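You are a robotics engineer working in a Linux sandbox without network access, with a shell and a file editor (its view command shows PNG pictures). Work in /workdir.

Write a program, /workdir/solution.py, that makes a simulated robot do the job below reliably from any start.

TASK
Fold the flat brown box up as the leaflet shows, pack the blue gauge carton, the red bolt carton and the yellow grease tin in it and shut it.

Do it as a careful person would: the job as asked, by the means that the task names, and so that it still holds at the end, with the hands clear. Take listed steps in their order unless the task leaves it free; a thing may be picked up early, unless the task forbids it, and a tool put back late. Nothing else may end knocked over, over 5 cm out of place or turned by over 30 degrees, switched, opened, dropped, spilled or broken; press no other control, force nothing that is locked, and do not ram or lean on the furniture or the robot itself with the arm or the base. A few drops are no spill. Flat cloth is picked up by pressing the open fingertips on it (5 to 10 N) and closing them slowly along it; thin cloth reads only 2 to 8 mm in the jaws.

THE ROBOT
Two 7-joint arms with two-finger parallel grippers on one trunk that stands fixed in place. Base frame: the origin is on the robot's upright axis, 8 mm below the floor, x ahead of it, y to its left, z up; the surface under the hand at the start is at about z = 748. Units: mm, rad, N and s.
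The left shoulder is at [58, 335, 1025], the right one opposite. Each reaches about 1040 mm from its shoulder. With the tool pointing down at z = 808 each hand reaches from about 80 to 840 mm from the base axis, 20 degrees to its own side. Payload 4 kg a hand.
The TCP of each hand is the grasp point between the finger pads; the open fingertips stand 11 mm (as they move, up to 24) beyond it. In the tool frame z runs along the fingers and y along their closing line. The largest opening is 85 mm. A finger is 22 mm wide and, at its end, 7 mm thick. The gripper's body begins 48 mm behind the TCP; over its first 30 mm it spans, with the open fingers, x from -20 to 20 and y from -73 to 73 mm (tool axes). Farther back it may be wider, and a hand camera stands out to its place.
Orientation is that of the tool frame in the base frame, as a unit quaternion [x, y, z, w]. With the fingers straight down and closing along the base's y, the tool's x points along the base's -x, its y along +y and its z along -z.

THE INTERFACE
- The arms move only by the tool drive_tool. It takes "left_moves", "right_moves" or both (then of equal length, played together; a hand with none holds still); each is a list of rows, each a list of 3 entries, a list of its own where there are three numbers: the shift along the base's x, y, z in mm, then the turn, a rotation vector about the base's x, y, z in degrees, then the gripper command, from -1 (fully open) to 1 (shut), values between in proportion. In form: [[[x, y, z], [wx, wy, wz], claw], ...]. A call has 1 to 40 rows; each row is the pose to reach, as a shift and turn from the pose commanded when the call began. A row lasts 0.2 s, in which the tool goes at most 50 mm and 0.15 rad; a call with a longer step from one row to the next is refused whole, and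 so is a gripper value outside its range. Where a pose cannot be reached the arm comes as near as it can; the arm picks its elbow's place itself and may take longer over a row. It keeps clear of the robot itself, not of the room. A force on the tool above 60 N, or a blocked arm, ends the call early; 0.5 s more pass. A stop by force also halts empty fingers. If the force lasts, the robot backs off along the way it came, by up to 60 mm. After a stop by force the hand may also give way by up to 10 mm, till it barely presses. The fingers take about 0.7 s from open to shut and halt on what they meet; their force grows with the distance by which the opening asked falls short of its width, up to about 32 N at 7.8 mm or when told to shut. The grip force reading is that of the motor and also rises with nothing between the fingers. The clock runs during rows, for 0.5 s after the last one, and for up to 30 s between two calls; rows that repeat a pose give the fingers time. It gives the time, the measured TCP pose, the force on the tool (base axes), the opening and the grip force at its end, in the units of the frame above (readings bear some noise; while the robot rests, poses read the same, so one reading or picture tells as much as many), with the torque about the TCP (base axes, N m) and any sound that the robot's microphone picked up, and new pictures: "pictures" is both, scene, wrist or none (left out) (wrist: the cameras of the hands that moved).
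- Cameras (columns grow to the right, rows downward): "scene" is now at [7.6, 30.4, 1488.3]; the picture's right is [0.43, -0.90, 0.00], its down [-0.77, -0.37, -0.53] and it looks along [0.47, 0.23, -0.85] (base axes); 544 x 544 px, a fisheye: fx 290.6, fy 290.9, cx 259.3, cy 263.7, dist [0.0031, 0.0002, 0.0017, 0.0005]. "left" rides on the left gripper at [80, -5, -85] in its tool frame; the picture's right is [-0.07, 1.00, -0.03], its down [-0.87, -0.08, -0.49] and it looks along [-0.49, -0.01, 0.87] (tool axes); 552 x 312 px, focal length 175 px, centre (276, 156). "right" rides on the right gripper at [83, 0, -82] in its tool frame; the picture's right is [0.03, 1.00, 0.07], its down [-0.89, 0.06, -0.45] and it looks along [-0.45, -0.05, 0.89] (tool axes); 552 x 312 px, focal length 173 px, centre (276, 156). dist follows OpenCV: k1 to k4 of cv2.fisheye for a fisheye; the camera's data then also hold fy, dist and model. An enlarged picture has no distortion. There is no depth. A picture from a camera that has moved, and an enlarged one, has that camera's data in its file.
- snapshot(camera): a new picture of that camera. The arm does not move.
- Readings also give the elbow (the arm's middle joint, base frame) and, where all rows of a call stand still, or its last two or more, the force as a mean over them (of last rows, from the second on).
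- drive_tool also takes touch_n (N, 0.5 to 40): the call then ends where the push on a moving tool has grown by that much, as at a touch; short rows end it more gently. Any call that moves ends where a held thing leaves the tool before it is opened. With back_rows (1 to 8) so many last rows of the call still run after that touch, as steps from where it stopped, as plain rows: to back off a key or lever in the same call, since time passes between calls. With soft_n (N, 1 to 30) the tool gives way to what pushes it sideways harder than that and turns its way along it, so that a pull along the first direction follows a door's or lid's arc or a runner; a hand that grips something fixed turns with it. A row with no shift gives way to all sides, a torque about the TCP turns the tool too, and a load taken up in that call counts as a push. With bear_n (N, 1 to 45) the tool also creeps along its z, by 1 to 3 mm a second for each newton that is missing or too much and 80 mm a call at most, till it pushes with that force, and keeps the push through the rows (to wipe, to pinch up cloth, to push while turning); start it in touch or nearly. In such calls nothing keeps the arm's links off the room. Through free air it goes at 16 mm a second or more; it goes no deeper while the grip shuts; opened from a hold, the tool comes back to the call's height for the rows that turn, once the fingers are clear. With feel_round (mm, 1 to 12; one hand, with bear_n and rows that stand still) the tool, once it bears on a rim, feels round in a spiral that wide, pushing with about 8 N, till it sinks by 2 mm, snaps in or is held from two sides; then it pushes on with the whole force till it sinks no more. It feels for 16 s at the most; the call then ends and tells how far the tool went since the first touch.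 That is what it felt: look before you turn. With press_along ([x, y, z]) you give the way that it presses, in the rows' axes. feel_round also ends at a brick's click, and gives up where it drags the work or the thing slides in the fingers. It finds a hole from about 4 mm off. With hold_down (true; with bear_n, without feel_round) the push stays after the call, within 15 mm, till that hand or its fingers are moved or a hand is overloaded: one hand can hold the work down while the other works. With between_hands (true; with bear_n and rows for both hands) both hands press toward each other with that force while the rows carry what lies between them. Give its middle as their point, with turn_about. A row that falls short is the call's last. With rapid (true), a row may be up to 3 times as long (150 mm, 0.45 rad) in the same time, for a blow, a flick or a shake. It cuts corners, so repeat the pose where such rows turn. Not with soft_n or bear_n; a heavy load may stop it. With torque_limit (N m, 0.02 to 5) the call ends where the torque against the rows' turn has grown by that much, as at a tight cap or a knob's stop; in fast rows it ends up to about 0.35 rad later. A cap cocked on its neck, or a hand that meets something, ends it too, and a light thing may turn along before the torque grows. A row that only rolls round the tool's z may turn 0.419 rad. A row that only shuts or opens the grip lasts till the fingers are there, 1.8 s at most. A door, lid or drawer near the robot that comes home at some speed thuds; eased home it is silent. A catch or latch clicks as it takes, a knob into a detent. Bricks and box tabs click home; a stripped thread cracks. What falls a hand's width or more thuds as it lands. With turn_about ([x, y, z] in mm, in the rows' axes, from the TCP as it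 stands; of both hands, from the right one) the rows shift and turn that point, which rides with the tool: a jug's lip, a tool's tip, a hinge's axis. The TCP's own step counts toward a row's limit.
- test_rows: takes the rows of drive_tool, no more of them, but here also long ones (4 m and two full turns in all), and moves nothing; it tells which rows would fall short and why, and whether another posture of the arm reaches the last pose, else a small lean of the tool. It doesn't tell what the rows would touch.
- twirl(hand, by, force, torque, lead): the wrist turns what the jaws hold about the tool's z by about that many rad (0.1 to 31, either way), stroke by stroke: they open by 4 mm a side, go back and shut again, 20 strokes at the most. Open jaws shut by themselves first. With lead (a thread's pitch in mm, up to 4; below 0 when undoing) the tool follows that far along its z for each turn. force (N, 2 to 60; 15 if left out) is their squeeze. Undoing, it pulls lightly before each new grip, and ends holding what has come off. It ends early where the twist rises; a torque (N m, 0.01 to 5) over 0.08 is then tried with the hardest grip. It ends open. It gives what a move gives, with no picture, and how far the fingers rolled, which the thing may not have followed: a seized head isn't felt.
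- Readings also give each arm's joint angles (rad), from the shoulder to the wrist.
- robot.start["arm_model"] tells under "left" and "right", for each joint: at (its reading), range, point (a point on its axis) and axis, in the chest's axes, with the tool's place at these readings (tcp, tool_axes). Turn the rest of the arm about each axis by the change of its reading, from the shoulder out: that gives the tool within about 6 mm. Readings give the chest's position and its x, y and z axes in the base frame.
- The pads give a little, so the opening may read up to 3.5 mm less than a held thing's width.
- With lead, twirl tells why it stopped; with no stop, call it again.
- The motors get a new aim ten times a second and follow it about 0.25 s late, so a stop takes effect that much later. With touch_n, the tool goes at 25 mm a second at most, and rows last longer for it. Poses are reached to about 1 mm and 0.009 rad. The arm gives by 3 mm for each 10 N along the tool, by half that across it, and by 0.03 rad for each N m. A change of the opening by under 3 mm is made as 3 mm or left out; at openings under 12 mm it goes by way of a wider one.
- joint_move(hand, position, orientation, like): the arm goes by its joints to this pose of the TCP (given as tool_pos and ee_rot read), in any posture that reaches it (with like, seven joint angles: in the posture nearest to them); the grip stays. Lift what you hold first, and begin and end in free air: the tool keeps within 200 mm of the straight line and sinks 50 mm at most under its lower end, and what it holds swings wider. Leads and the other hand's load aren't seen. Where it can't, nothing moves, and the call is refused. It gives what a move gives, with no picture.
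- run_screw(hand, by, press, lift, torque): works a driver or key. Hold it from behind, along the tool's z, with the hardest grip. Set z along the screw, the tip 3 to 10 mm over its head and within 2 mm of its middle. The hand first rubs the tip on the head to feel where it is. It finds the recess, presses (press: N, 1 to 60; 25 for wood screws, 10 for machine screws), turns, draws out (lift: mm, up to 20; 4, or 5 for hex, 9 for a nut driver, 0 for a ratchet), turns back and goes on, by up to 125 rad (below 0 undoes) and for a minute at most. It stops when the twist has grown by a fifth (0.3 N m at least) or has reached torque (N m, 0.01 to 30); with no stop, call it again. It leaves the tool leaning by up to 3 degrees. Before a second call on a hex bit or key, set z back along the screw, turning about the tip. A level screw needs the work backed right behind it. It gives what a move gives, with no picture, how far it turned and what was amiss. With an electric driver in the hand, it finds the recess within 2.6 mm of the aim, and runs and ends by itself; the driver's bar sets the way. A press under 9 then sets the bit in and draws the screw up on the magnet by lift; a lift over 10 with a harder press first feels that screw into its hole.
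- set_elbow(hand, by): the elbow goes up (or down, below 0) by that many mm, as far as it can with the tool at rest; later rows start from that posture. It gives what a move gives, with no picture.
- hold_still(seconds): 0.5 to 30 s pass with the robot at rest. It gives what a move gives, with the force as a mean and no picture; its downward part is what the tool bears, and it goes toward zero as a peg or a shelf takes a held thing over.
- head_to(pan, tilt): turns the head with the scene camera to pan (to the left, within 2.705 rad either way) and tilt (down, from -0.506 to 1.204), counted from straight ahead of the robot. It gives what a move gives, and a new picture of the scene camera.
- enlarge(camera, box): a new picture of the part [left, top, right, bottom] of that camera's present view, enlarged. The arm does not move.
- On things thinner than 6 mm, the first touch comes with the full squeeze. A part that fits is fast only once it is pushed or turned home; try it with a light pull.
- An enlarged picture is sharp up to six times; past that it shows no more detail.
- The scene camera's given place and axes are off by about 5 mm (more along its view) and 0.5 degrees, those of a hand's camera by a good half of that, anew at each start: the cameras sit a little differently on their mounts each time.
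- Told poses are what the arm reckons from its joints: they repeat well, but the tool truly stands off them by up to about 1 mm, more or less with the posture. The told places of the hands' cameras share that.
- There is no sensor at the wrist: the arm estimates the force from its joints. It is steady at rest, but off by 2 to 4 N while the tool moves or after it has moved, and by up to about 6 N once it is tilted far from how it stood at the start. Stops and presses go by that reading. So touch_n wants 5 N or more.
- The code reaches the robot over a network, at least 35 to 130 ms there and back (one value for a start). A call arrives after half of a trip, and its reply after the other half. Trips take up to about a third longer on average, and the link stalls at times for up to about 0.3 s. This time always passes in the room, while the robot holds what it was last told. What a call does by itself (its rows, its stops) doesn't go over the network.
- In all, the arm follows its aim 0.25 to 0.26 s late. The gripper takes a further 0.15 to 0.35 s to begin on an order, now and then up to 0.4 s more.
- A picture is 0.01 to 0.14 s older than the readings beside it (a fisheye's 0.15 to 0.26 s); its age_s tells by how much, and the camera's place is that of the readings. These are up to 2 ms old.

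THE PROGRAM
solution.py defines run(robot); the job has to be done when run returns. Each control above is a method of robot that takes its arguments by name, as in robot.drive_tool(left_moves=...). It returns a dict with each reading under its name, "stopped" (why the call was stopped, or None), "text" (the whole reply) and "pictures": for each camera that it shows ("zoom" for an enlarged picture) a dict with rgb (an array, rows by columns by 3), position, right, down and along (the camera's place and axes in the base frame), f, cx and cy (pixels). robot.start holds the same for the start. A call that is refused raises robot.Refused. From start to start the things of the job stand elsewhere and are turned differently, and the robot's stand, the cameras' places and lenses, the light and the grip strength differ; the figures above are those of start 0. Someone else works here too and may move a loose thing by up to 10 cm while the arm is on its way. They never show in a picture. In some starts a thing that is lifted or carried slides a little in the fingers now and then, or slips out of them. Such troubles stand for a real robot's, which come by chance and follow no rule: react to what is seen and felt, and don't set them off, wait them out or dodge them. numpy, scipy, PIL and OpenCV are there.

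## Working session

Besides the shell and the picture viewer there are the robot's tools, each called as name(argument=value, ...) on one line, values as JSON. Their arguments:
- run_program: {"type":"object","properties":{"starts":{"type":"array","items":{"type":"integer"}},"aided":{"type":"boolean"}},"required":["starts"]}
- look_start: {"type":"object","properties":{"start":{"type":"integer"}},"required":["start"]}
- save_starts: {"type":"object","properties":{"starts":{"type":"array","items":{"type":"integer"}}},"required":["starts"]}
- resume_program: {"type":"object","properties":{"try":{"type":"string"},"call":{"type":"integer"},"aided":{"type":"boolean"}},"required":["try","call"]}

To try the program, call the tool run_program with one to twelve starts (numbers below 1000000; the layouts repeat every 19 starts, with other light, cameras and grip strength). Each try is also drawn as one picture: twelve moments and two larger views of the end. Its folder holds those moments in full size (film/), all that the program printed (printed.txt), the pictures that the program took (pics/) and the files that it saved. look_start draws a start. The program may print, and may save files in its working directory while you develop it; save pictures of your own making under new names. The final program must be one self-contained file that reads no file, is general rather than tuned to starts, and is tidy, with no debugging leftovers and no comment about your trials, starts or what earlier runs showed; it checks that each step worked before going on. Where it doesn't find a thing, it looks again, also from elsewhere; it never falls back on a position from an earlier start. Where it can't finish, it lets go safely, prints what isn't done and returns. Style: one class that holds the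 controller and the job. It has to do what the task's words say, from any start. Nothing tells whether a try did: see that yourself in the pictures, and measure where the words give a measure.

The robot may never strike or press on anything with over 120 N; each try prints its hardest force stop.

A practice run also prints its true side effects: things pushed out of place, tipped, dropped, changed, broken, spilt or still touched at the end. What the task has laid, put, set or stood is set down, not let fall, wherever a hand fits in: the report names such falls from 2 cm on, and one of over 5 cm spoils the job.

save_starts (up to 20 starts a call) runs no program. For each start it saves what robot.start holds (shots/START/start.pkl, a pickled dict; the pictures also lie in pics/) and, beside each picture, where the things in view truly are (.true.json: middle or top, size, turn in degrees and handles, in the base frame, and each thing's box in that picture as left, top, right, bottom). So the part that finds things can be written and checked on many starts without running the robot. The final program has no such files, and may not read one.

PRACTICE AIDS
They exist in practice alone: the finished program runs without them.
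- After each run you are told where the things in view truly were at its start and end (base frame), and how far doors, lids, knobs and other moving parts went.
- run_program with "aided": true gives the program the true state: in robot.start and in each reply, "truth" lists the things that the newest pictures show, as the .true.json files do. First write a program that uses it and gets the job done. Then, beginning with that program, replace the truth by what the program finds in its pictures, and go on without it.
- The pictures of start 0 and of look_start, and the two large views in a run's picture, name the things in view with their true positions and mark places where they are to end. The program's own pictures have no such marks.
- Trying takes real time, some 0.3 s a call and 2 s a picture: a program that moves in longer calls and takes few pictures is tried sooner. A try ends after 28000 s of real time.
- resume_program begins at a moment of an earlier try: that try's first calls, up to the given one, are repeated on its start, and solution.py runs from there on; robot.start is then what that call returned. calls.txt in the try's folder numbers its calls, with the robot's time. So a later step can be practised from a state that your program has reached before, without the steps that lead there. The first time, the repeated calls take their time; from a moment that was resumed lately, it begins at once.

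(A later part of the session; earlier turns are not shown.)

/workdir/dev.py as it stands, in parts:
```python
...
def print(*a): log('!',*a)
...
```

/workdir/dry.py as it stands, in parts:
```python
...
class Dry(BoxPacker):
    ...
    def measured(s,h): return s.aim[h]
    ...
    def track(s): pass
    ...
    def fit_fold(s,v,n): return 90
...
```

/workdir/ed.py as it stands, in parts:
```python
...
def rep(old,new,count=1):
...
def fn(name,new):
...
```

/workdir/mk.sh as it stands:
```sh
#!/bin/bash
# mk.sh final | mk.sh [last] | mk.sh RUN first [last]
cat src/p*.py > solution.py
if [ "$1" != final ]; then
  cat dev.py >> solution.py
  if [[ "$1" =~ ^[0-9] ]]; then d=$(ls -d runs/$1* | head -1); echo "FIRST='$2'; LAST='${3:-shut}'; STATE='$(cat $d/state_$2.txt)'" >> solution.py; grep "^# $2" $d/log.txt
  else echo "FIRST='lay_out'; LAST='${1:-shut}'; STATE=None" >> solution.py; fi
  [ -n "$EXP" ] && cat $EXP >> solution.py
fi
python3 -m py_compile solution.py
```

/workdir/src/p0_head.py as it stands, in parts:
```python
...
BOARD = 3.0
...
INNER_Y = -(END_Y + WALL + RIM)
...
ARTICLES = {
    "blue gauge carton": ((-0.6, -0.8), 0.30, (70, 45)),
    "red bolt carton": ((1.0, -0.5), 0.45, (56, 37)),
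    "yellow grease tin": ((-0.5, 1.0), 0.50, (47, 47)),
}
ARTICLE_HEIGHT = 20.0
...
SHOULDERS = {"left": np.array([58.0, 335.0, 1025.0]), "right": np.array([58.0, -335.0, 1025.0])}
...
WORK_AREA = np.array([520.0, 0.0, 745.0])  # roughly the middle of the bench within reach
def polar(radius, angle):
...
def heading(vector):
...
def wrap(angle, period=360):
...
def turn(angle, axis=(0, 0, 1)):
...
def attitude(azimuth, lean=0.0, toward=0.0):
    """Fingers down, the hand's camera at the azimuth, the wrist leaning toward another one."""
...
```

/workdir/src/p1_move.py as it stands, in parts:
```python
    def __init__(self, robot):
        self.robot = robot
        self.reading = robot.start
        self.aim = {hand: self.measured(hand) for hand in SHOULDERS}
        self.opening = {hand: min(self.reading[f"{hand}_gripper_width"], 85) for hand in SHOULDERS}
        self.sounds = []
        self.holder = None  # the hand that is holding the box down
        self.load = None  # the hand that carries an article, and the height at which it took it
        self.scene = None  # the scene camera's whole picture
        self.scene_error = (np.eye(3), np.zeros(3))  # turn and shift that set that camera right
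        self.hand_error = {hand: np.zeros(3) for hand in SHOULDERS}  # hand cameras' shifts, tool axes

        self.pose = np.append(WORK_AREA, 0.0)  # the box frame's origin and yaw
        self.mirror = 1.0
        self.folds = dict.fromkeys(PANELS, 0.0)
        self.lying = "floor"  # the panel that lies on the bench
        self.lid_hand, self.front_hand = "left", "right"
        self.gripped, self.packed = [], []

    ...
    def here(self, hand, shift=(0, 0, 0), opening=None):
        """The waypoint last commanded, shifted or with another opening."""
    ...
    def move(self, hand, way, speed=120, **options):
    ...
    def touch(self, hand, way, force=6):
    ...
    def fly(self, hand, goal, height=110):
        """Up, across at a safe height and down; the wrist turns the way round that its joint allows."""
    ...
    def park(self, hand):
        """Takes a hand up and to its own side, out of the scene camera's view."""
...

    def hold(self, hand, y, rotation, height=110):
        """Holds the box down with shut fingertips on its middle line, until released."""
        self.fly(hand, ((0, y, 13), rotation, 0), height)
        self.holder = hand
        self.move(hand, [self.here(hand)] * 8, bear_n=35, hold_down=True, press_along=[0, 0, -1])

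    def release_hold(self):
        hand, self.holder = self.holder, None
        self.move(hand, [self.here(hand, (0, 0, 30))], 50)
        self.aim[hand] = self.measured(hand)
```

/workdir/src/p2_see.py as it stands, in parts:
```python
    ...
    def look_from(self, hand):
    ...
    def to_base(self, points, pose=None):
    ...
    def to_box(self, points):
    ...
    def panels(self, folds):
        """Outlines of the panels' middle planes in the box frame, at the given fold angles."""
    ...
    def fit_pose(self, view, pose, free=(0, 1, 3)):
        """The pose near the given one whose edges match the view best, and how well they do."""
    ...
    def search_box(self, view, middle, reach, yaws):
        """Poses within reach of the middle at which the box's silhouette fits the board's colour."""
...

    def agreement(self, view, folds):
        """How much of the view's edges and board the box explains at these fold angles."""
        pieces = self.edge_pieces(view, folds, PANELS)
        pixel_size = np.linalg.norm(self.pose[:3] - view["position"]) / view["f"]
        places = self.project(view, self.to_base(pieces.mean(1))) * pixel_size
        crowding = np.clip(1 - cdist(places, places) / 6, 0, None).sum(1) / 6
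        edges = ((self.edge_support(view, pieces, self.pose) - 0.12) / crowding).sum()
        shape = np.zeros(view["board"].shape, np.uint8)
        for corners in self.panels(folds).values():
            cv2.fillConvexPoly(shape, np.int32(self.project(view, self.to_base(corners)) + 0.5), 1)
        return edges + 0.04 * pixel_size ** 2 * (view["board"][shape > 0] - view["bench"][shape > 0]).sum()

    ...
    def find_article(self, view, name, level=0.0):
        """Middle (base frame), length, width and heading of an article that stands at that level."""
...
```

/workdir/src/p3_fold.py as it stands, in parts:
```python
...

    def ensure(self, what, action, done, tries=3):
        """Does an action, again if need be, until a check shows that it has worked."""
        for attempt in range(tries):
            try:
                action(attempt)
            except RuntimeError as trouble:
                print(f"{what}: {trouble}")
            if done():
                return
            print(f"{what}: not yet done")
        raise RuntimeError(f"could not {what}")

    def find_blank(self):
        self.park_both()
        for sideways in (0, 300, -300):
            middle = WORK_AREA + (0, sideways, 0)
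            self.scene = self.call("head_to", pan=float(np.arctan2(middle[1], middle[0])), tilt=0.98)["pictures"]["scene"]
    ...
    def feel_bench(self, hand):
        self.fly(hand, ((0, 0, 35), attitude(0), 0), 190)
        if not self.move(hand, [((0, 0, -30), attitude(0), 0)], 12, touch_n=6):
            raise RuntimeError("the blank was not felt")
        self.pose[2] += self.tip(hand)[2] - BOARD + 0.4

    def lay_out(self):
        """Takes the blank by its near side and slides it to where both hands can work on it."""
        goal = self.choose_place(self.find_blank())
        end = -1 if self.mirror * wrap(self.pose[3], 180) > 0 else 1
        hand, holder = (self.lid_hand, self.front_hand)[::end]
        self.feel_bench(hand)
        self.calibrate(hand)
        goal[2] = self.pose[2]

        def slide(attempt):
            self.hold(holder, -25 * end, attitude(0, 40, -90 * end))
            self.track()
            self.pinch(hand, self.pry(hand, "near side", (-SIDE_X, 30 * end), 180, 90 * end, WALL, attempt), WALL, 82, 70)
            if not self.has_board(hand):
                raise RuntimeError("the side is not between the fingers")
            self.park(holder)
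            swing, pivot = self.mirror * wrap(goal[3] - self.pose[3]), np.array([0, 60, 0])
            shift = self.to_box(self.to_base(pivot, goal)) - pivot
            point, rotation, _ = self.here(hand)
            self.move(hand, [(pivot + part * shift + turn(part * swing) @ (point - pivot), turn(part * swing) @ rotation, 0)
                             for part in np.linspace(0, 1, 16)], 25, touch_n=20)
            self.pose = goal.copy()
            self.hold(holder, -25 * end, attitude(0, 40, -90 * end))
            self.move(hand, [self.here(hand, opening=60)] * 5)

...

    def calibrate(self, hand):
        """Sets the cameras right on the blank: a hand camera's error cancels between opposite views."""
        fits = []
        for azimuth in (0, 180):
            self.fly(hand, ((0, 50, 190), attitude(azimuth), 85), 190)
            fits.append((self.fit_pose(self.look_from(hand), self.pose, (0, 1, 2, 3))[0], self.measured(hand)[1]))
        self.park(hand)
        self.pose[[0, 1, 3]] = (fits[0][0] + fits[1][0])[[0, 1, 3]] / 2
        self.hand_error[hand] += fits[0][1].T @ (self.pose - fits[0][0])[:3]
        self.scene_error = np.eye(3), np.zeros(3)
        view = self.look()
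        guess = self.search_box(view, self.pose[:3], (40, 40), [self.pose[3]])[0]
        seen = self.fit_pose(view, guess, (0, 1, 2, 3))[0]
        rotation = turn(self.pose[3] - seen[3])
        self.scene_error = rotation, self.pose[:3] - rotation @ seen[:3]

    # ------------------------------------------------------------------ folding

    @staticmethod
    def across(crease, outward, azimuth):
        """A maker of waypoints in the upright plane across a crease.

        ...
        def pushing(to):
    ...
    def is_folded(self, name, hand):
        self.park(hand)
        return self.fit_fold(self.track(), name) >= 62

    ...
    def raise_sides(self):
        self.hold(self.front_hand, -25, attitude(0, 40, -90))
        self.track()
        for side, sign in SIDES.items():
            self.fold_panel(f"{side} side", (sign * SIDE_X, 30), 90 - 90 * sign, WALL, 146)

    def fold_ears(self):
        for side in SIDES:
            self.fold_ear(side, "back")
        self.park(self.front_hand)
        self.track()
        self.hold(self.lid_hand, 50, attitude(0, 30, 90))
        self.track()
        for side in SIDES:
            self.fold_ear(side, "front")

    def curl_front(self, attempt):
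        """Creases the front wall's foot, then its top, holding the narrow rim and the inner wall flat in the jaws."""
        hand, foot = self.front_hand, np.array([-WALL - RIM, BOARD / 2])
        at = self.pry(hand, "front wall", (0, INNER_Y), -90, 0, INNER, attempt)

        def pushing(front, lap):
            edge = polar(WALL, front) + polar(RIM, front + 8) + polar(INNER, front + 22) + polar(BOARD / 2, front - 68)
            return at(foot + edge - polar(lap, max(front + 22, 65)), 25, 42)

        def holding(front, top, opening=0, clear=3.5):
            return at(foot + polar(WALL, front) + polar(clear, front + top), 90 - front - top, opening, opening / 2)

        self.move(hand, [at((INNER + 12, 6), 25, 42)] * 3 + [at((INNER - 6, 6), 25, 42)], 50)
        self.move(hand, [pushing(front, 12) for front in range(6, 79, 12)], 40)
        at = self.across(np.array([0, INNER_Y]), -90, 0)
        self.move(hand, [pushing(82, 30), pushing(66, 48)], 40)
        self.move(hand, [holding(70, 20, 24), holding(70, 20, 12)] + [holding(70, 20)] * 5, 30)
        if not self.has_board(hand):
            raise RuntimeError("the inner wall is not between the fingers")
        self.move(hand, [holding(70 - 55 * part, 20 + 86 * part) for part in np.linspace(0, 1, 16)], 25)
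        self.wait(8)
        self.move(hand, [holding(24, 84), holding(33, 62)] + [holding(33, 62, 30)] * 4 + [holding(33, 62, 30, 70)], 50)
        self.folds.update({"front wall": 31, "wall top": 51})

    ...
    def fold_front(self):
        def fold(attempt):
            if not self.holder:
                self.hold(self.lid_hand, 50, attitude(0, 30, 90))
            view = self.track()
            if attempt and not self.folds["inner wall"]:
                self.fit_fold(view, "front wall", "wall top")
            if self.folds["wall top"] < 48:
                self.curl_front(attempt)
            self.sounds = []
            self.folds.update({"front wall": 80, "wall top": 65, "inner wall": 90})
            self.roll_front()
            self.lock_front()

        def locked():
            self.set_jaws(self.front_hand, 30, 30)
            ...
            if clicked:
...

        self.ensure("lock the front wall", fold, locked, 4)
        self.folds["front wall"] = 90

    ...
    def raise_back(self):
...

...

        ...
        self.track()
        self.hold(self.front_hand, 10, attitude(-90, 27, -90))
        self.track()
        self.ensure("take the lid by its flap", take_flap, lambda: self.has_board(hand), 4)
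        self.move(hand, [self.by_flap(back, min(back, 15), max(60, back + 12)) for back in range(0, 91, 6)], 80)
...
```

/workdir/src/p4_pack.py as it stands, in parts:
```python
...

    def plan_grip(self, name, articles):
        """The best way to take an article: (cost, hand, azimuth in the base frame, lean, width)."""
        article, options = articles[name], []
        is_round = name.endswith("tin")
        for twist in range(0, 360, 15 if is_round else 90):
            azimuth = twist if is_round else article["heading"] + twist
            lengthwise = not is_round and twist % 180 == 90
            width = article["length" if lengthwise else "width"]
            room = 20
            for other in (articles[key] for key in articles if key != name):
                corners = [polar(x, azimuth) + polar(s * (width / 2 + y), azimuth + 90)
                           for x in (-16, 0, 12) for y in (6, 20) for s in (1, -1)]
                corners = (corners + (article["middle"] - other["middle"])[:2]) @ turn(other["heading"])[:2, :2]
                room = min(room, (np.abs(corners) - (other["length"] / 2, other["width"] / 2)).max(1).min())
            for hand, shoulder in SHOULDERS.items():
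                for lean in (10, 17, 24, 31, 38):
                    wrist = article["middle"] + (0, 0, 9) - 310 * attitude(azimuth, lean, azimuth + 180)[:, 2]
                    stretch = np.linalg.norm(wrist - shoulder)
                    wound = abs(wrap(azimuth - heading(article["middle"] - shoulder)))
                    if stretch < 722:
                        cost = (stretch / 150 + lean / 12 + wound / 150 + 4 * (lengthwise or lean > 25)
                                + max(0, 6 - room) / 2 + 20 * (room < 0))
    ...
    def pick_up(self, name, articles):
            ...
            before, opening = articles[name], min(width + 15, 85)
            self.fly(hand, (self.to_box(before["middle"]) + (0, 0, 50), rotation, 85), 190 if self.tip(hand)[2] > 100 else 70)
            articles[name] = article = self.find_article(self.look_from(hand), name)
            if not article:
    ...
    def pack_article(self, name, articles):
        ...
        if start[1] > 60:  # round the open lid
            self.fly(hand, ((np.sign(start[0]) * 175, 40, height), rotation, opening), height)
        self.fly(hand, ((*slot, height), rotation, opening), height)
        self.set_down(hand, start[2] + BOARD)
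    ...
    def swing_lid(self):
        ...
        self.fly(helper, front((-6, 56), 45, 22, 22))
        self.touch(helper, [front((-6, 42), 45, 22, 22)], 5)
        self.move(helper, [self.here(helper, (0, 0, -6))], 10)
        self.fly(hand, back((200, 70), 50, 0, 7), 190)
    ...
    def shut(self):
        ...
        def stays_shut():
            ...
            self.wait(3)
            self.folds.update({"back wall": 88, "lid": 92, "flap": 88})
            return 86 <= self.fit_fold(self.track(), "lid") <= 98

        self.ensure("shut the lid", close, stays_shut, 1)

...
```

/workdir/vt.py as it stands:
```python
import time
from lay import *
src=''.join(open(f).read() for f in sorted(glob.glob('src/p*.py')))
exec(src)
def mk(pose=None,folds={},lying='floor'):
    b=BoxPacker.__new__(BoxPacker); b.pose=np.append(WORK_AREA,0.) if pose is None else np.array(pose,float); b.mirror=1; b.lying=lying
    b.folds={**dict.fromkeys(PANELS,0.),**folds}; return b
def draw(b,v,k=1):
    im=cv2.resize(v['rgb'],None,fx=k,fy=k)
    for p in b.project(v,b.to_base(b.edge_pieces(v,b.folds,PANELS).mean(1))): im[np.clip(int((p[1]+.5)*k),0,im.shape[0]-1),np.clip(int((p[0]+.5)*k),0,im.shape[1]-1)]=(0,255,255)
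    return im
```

```bash
cd /workdir && cat > e2.py <<'EOF'
from ed import *
rep('''        self.move(hand, [pushing(front, 12) for front in range(6, 79, 12)], 40)
        at = self.across(np.array([0, INNER_Y]), -90, 0)
        self.move(hand, [pushing(82, 30), pushing(66, 48)], 40)
        self.move(hand, [holding(70, 20, 24), holding(70, 20, 12)] + [holding(70, 20)] * 5, 30)
''','''        self.move(hand, [pushing(front) for front in (*range(6, 91, 12), *range(78, 29, -12))], 50)
        at = self.across(np.array([0, INNER_Y]), -90, 0)
        self.move(hand, [holding(42, 10, 42)] + [holding(42, 10)] * 5, 40)
''')
rep('def pushing(front, lap):','def pushing(front):')
rep('polar(lap, max(front + 22, 65))','polar(12, max(front + 22, 65))')
rep('holding(70 - 55 * part, 20 + 86 * part)','holding(42 - 27 * part, 10 + 96 * part)')
fn('ensure','''
    def ensure(self, what, action, done, tries=3):
        """Does an action, again if need be, until it runs through and a check shows that it has worked."""
        for attempt in range(tries):
            trouble = None
            try:
                action(attempt)
            except RuntimeError as error:
                trouble = error
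            if done() and not trouble:
                return
            print(f"{what}: {trouble or 'not yet done'}")
            if self.holder and self.reading[f"{self.holder}_ft_force"][2] < 20:
                self.bear_down()
        raise RuntimeError(f"could not {what}")
''')
fn('hold','''
    def hold(self, hand, y, rotation):
        """Holds the box down with shut fingertips on its middle line, until released."""
        def place(_):
            if self.holder:
                self.release_hold()
            self.fly(hand, ((0, y, 60), rotation, 0))
            if self.move(hand, [((0, y, 13), rotation, 0)], 25, touch_n=8):
                raise RuntimeError("something is in the way")
            self.holder = hand
            self.bear_down()

        def placed():
            self.track()
            return np.linalg.norm(self.tip(hand)[:2] - (0, y)) < 12

        self.ensure("hold the box down", place, placed)

    def bear_down(self):
        self.move(self.holder, [self.here(self.holder)] * 8, bear_n=35, hold_down=True, press_along=[0, 0, -1])
''')
# hold(): the plain version for a box that the other hand has hold of
rep('''    def hold(self, hand, y, rotation):
        """Holds the box down with shut fingertips on its middle line, until released."""
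        def place(_):
            if self.holder:
                self.release_hold()
            self.fly(hand, ((0, y, 60), rotation, 0))
            if self.move(hand, [((0, y, 13), rotation, 0)], 25, touch_n=8):
                raise RuntimeError("something is in the way")
            self.holder = hand
            self.bear_down()

        def placed():
            self.track()
            return np.linalg.norm(self.tip(hand)[:2] - (0, y)) < 12

        self.ensure("hold the box down", place, placed)
''','''    def hold(self, hand, y, rotation, height=110):
        """Holds the box down with shut fingertips on its middle line, until released."""
        if self.holder:
            self.release_hold()
        self.fly(hand, ((0, y, 60), rotation, 0), height)
        if self.move(hand, [((0, y, 13), rotation, 0)], 25, touch_n=10):
            raise RuntimeError("something is in the way of the holding hand")
        self.holder = hand
        self.bear_down()

    def hold_loose(self, hand, y, rotation):
        """The same for a box that lies loose, and may have been moved while the hand was on its way."""
        def placed():
            self.track()
            return np.linalg.norm(self.tip(hand)[:2] - (0, y)) < 12

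        self.ensure("hold the box down", lambda _: self.hold(hand, y, rotation), placed)
''')
rep('''            self.hold(holder, -25 * end, attitude(0, 40, -90 * end))
            self.track()
''','''            self.hold_loose(holder, -25 * end, attitude(0, 40, -90 * end))
''')
rep('''        self.hold(self.front_hand, -25, attitude(0, 40, -90))
        self.track()
''','''        self.hold_loose(self.front_hand, -25, attitude(0, 40, -90))
''')
rep('''        self.hold(self.lid_hand, 50, attitude(0, 30, 90))
        self.track()
''','''        self.hold_loose(self.lid_hand, 50, attitude(0, 30, 90))
''')
rep('''                self.hold(self.lid_hand, 50, attitude(0, 30, 90))
''','''                self.hold_loose(self.lid_hand, 50, attitude(0, 30, 90))
''')
rep('''        self.hold(self.front_hand, 10, attitude(-90, 27, -90))
        self.track()
''','''        self.hold_loose(self.front_hand, 10, attitude(-90, 27, -90))
''')
rep('''            self.sounds = []
            self.folds.update({"front wall": 80''','''            self.folds.update({"front wall": 80''')
rep('''        self.ensure("lock the front wall"''','''        self.sounds = []
        self.ensure("lock the front wall"''')
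rep('name) >= 62','name) >= 68')
fn('calibrate','''
    def calibrate(self, hand):
        """Sets the cameras right on the blank: a hand camera's error cancels between opposite views."""
        fits = {}

        def look(_):
            for azimuth in (0, 180):
                self.fly(hand, ((0, 50, 190), attitude(azimuth), 85), 190)
                fits[azimuth] = self.fit_pose(self.look_from(hand), self.pose, (0, 1, 2, 3))[0], self.measured(hand)[1]
            self.park(hand)

        self.ensure("measure the blank", look, self.lies_still)
        self.pose[[0, 1, 3]] = (fits[0][0] + fits[180][0])[[0, 1, 3]] / 2
        self.hand_error[hand] += fits[0][1].T @ (self.pose - fits[0][0])[:3]
        self.scene_error = np.eye(3), np.zeros(3)
        view = self.look()
        guess = self.search_box(view, self.pose[:3], (40, 40), [self.pose[3]])[0]
        seen = self.fit_pose(view, guess, (0, 1, 2, 3))[0]
        rotation = turn(self.pose[3] - seen[3])
        self.scene_error = rotation, self.pose[:3] - rotation @ seen[:3]
''')
rep('''    def agreement(self''','''    def lies_still(self):
        before = self.pose.copy()
        self.track()
        return np.abs(self.pose - before).max() < 4

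    def agreement(self''')
rep('''        self.pose[2] += self.tip(hand)[2] - BOARD + 0.4
''','''        sight = self.pose[:3] - self.scene["position"]
        self.pose[:3] += sight / sight[2] * (self.tip(hand)[2] - BOARD + 0.4)
''')
fn('survey','''
    def views_of_bench(self):
        """One view after another: from the scene camera, then from the hands, which see behind the lid."""
        for shift, half in (((60, 0, 0), 130), ((80, 220, 0), 100), ((80, -220, 0), 100)):
            yield self.look(WORK_AREA + shift, half)
        for hand, y, azimuth in ((self.lid_hand, 190, 90), (self.lid_hand, 60, 90), (self.front_hand, -120, -90)):
            self.fly(hand, ((120, y, 190), attitude(azimuth), 85), 190)
            view = self.look_from(hand)
            self.park(hand)
            yield view

    def survey(self):
        """Where the articles lie that are not yet packed."""
        wanted, found = [name for name in ARTICLES if name not in self.packed], {}
        for view in self.views_of_bench():
            seen = {name: self.find_article(view, name) for name in wanted}
            found = {**{name: article for name, article in seen.items() if article}, **found}
            if len(found) == len(wanted):
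                break
        return found

    def obstacles(self, articles):
        """Points (base frame) along the edges of the box's panels and of these articles' tops."""
        outlines = [self.to_base(corners) for corners in self.panels(self.folds).values()]
        for name, article in articles.items():
            corners = [(-1, -1), (1, -1), (1, 1), (-1, 1)]
            if name.endswith("tin"):
                corners = [polar(1, angle) for angle in range(0, 360, 45)]
            top = [(x * article["length"] / 2, y * article["width"] / 2, ARTICLE_HEIGHT) for x, y in corners]
            outlines.append(article["middle"] + top @ turn(article["heading"]).T)
        return np.concatenate([np.linspace(outline, np.roll(outline, 1, 0), 8).reshape(-1, 3) for outline in outlines])

    @staticmethod
    def room(points, tip, rotation, opening):
        """How far the fingers, knuckles, body and camera of a hand keep from the points."""
        parts = np.array([[(0, 0, -22), (11, opening / 2 + 13, 23)], [(0, 0, -80), (20, 73, 30)],
                          [(-8, 0, -215), (47, 45, 115)], [(50, 0, -106), (50, 45, 19)]])
        return (np.abs(((points - tip) @ rotation)[:, None] - parts[:, 0]) - parts[:, 1]).max(2).min()
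''')
fn('plan_grip','''
    def plan_grip(self, name, articles):
        """The best way to take an article: (cost, hand, azimuth in the base frame, lean, width)."""
        article, options = articles[name], []
        obstacles = self.obstacles({key: other for key, other in articles.items() if key != name})
        is_round, tip = name.endswith("tin"), article["middle"] + (0, 0, 9)
        for twist, lean in product(range(0, 360, 15 if is_round else 90), (10, 17, 24, 31, 38)):
            azimuth = twist if is_round else article["heading"] + twist
            lengthwise = not is_round and twist % 180 == 90
            width = article["length" if lengthwise else "width"]
            rotation = attitude(azimuth, lean, azimuth + 180)
            room = self.room(obstacles, tip, rotation, min(width + 15, 85))
            for hand, shoulder in SHOULDERS.items():
                stretch = np.linalg.norm(tip - 310 * rotation[:, 2] - shoulder)
                wound = abs(wrap(azimuth - heading(tip - shoulder)))
                if stretch < 722:
                    cost = (stretch / 150 + lean / 12 + wound / 150 + 4 * (lengthwise or lean > 25)
                            + max(0, 10 - room) / 3 + 20 * (room < 0))
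                    options.append((cost, hand, azimuth, lean, width))
        return min(options, default=None)
''')
rep('''            self.fly(hand, (self.to_box(before["middle"]) + (0, 0, 50), rotation, 85), 190 if self.tip(hand)[2] > 100 else 70)
''','''            above = self.to_box(before["middle"]) + (0, 0, 50)
            self.fly(hand, (above - 110 * rotation[:, 2], rotation, 85), 180 if self.tip(hand)[2] > 100 else 70)
            self.move(hand, [(above, rotation, 85)] * 2)
''')
rep('''            self.fly(hand, ((np.sign(start[0]) * 175, 40, height), rotation, opening), height)
''','''            self.fly(hand, ((np.sign(start[0]) * 175, 30, height), self.here(hand)[1], opening), height)
''')
rep('''        self.touch(helper, [front((-6, 42), 45, 22, 22)], 5)
''','''        if not self.touch(helper, [front((-6, 42), 45, 22, 22)], 5) or not self.lies_still():
            raise RuntimeError("the tray is not where it was")
''')
rep('''            self.folds.update({"back wall": 88, "lid": 92, "flap": 88})
            return 86 <= self.fit_fold(self.track(), "lid") <= 98

        self.ensure("shut the lid", close, stays_shut, 1)''','''            if self.fit_fold(self.look(), "lid", "back wall") + self.folds["back wall"] > 150:
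                self.folds.update({"back wall": 88, "lid": 92, "flap": 88})
            return 174 <= self.fit_fold(self.track(), "lid") + self.folds["back wall"] <= 186

        self.ensure("shut the lid", close, stays_shut)''')
EOF
python3 e2.py && ./mk.sh && cat dry.py | head -30
```

```text
from vt import *
import collections
class Dry(BoxPacker):
    def __init__(s):
        s.pose=np.array([480,-20,745.,0]); s.mirror=1.; s.folds=dict.fromkeys(PANELS,0.); s.lying='floor'; s.lid_hand,s.front_hand='left','right'
        s.aim={h:(np.array([400,1.1*SHOULDERS[h][1],980.]),attitude(0)) for h in SHOULDERS}; s.opening=dict(left=85,right=85); s.holder=None; s.rec=[]
        s.reading={'left_joint angles':REST_POSTURE,'right_joint angles':REST_POSTURE,'left_gripper_width':3,'right_gripper_width':9.5}; s.sounds=[]
    def measured(s,h): return s.aim[h]
    def drive(s,ways,speed,**o):
        f=sys._getframe(1); names=[]
        while f: names.append(f.f_code.co_name); f=f.f_back
        names=[n for n in names if n not in('move','touch','fly','ensure','fold','<module>','sweep','close','fold_panel')]
        for h,rows in s.rows(ways,speed).items():
            for r in rows:
                p,R=s.tool_pose(r)
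                if 'park' not in names: s.rec.append((h+':'+names[-1]+'/'+names[0],s.to_box(p-309*R[:,2]),R[:,2]))
            s.aim[h]=(p,R); s.opening[h]=r[2]
        s.sounds=['click']*2; return True
    def wait(s,t): pass
    def track(s): pass
    def look(s): pass
    def fit_fold(s,v,n): return 90
d=Dry()
for n in ('raise_sides','fold_ears','fold_front','raise_back','fold_lid_parts','shut'): getattr(d,n)()
N=np.array([r[0] for r in d.rec]); Wr=np.array([r[1] for r in d.rec]); Z=np.array([r[2] for r in d.rec]); S=np.array([SHOULDERS[n.split(':')[0]] for n in N])
def ev(x,y,a,z=740):
    w=Wr@turn(a).T+(x,y,z)-S; D=np.linalg.norm(w,axis=1); u=w/D[:,None]; up=np.array([0,0,1.])-u*u[:,2:]; up/=np.linalg.norm(up,axis=1)[:,None]
    c=np.clip((315**2+D**2-420**2)/(2*315*D),-1,1); f=u*c[:,None]-up*np.sqrt(1-c*c)[:,None]
    return D,np.degrees(np.arccos((f*(Z@turn(a).T)).sum(1)))
if __name__=='__main__':
```

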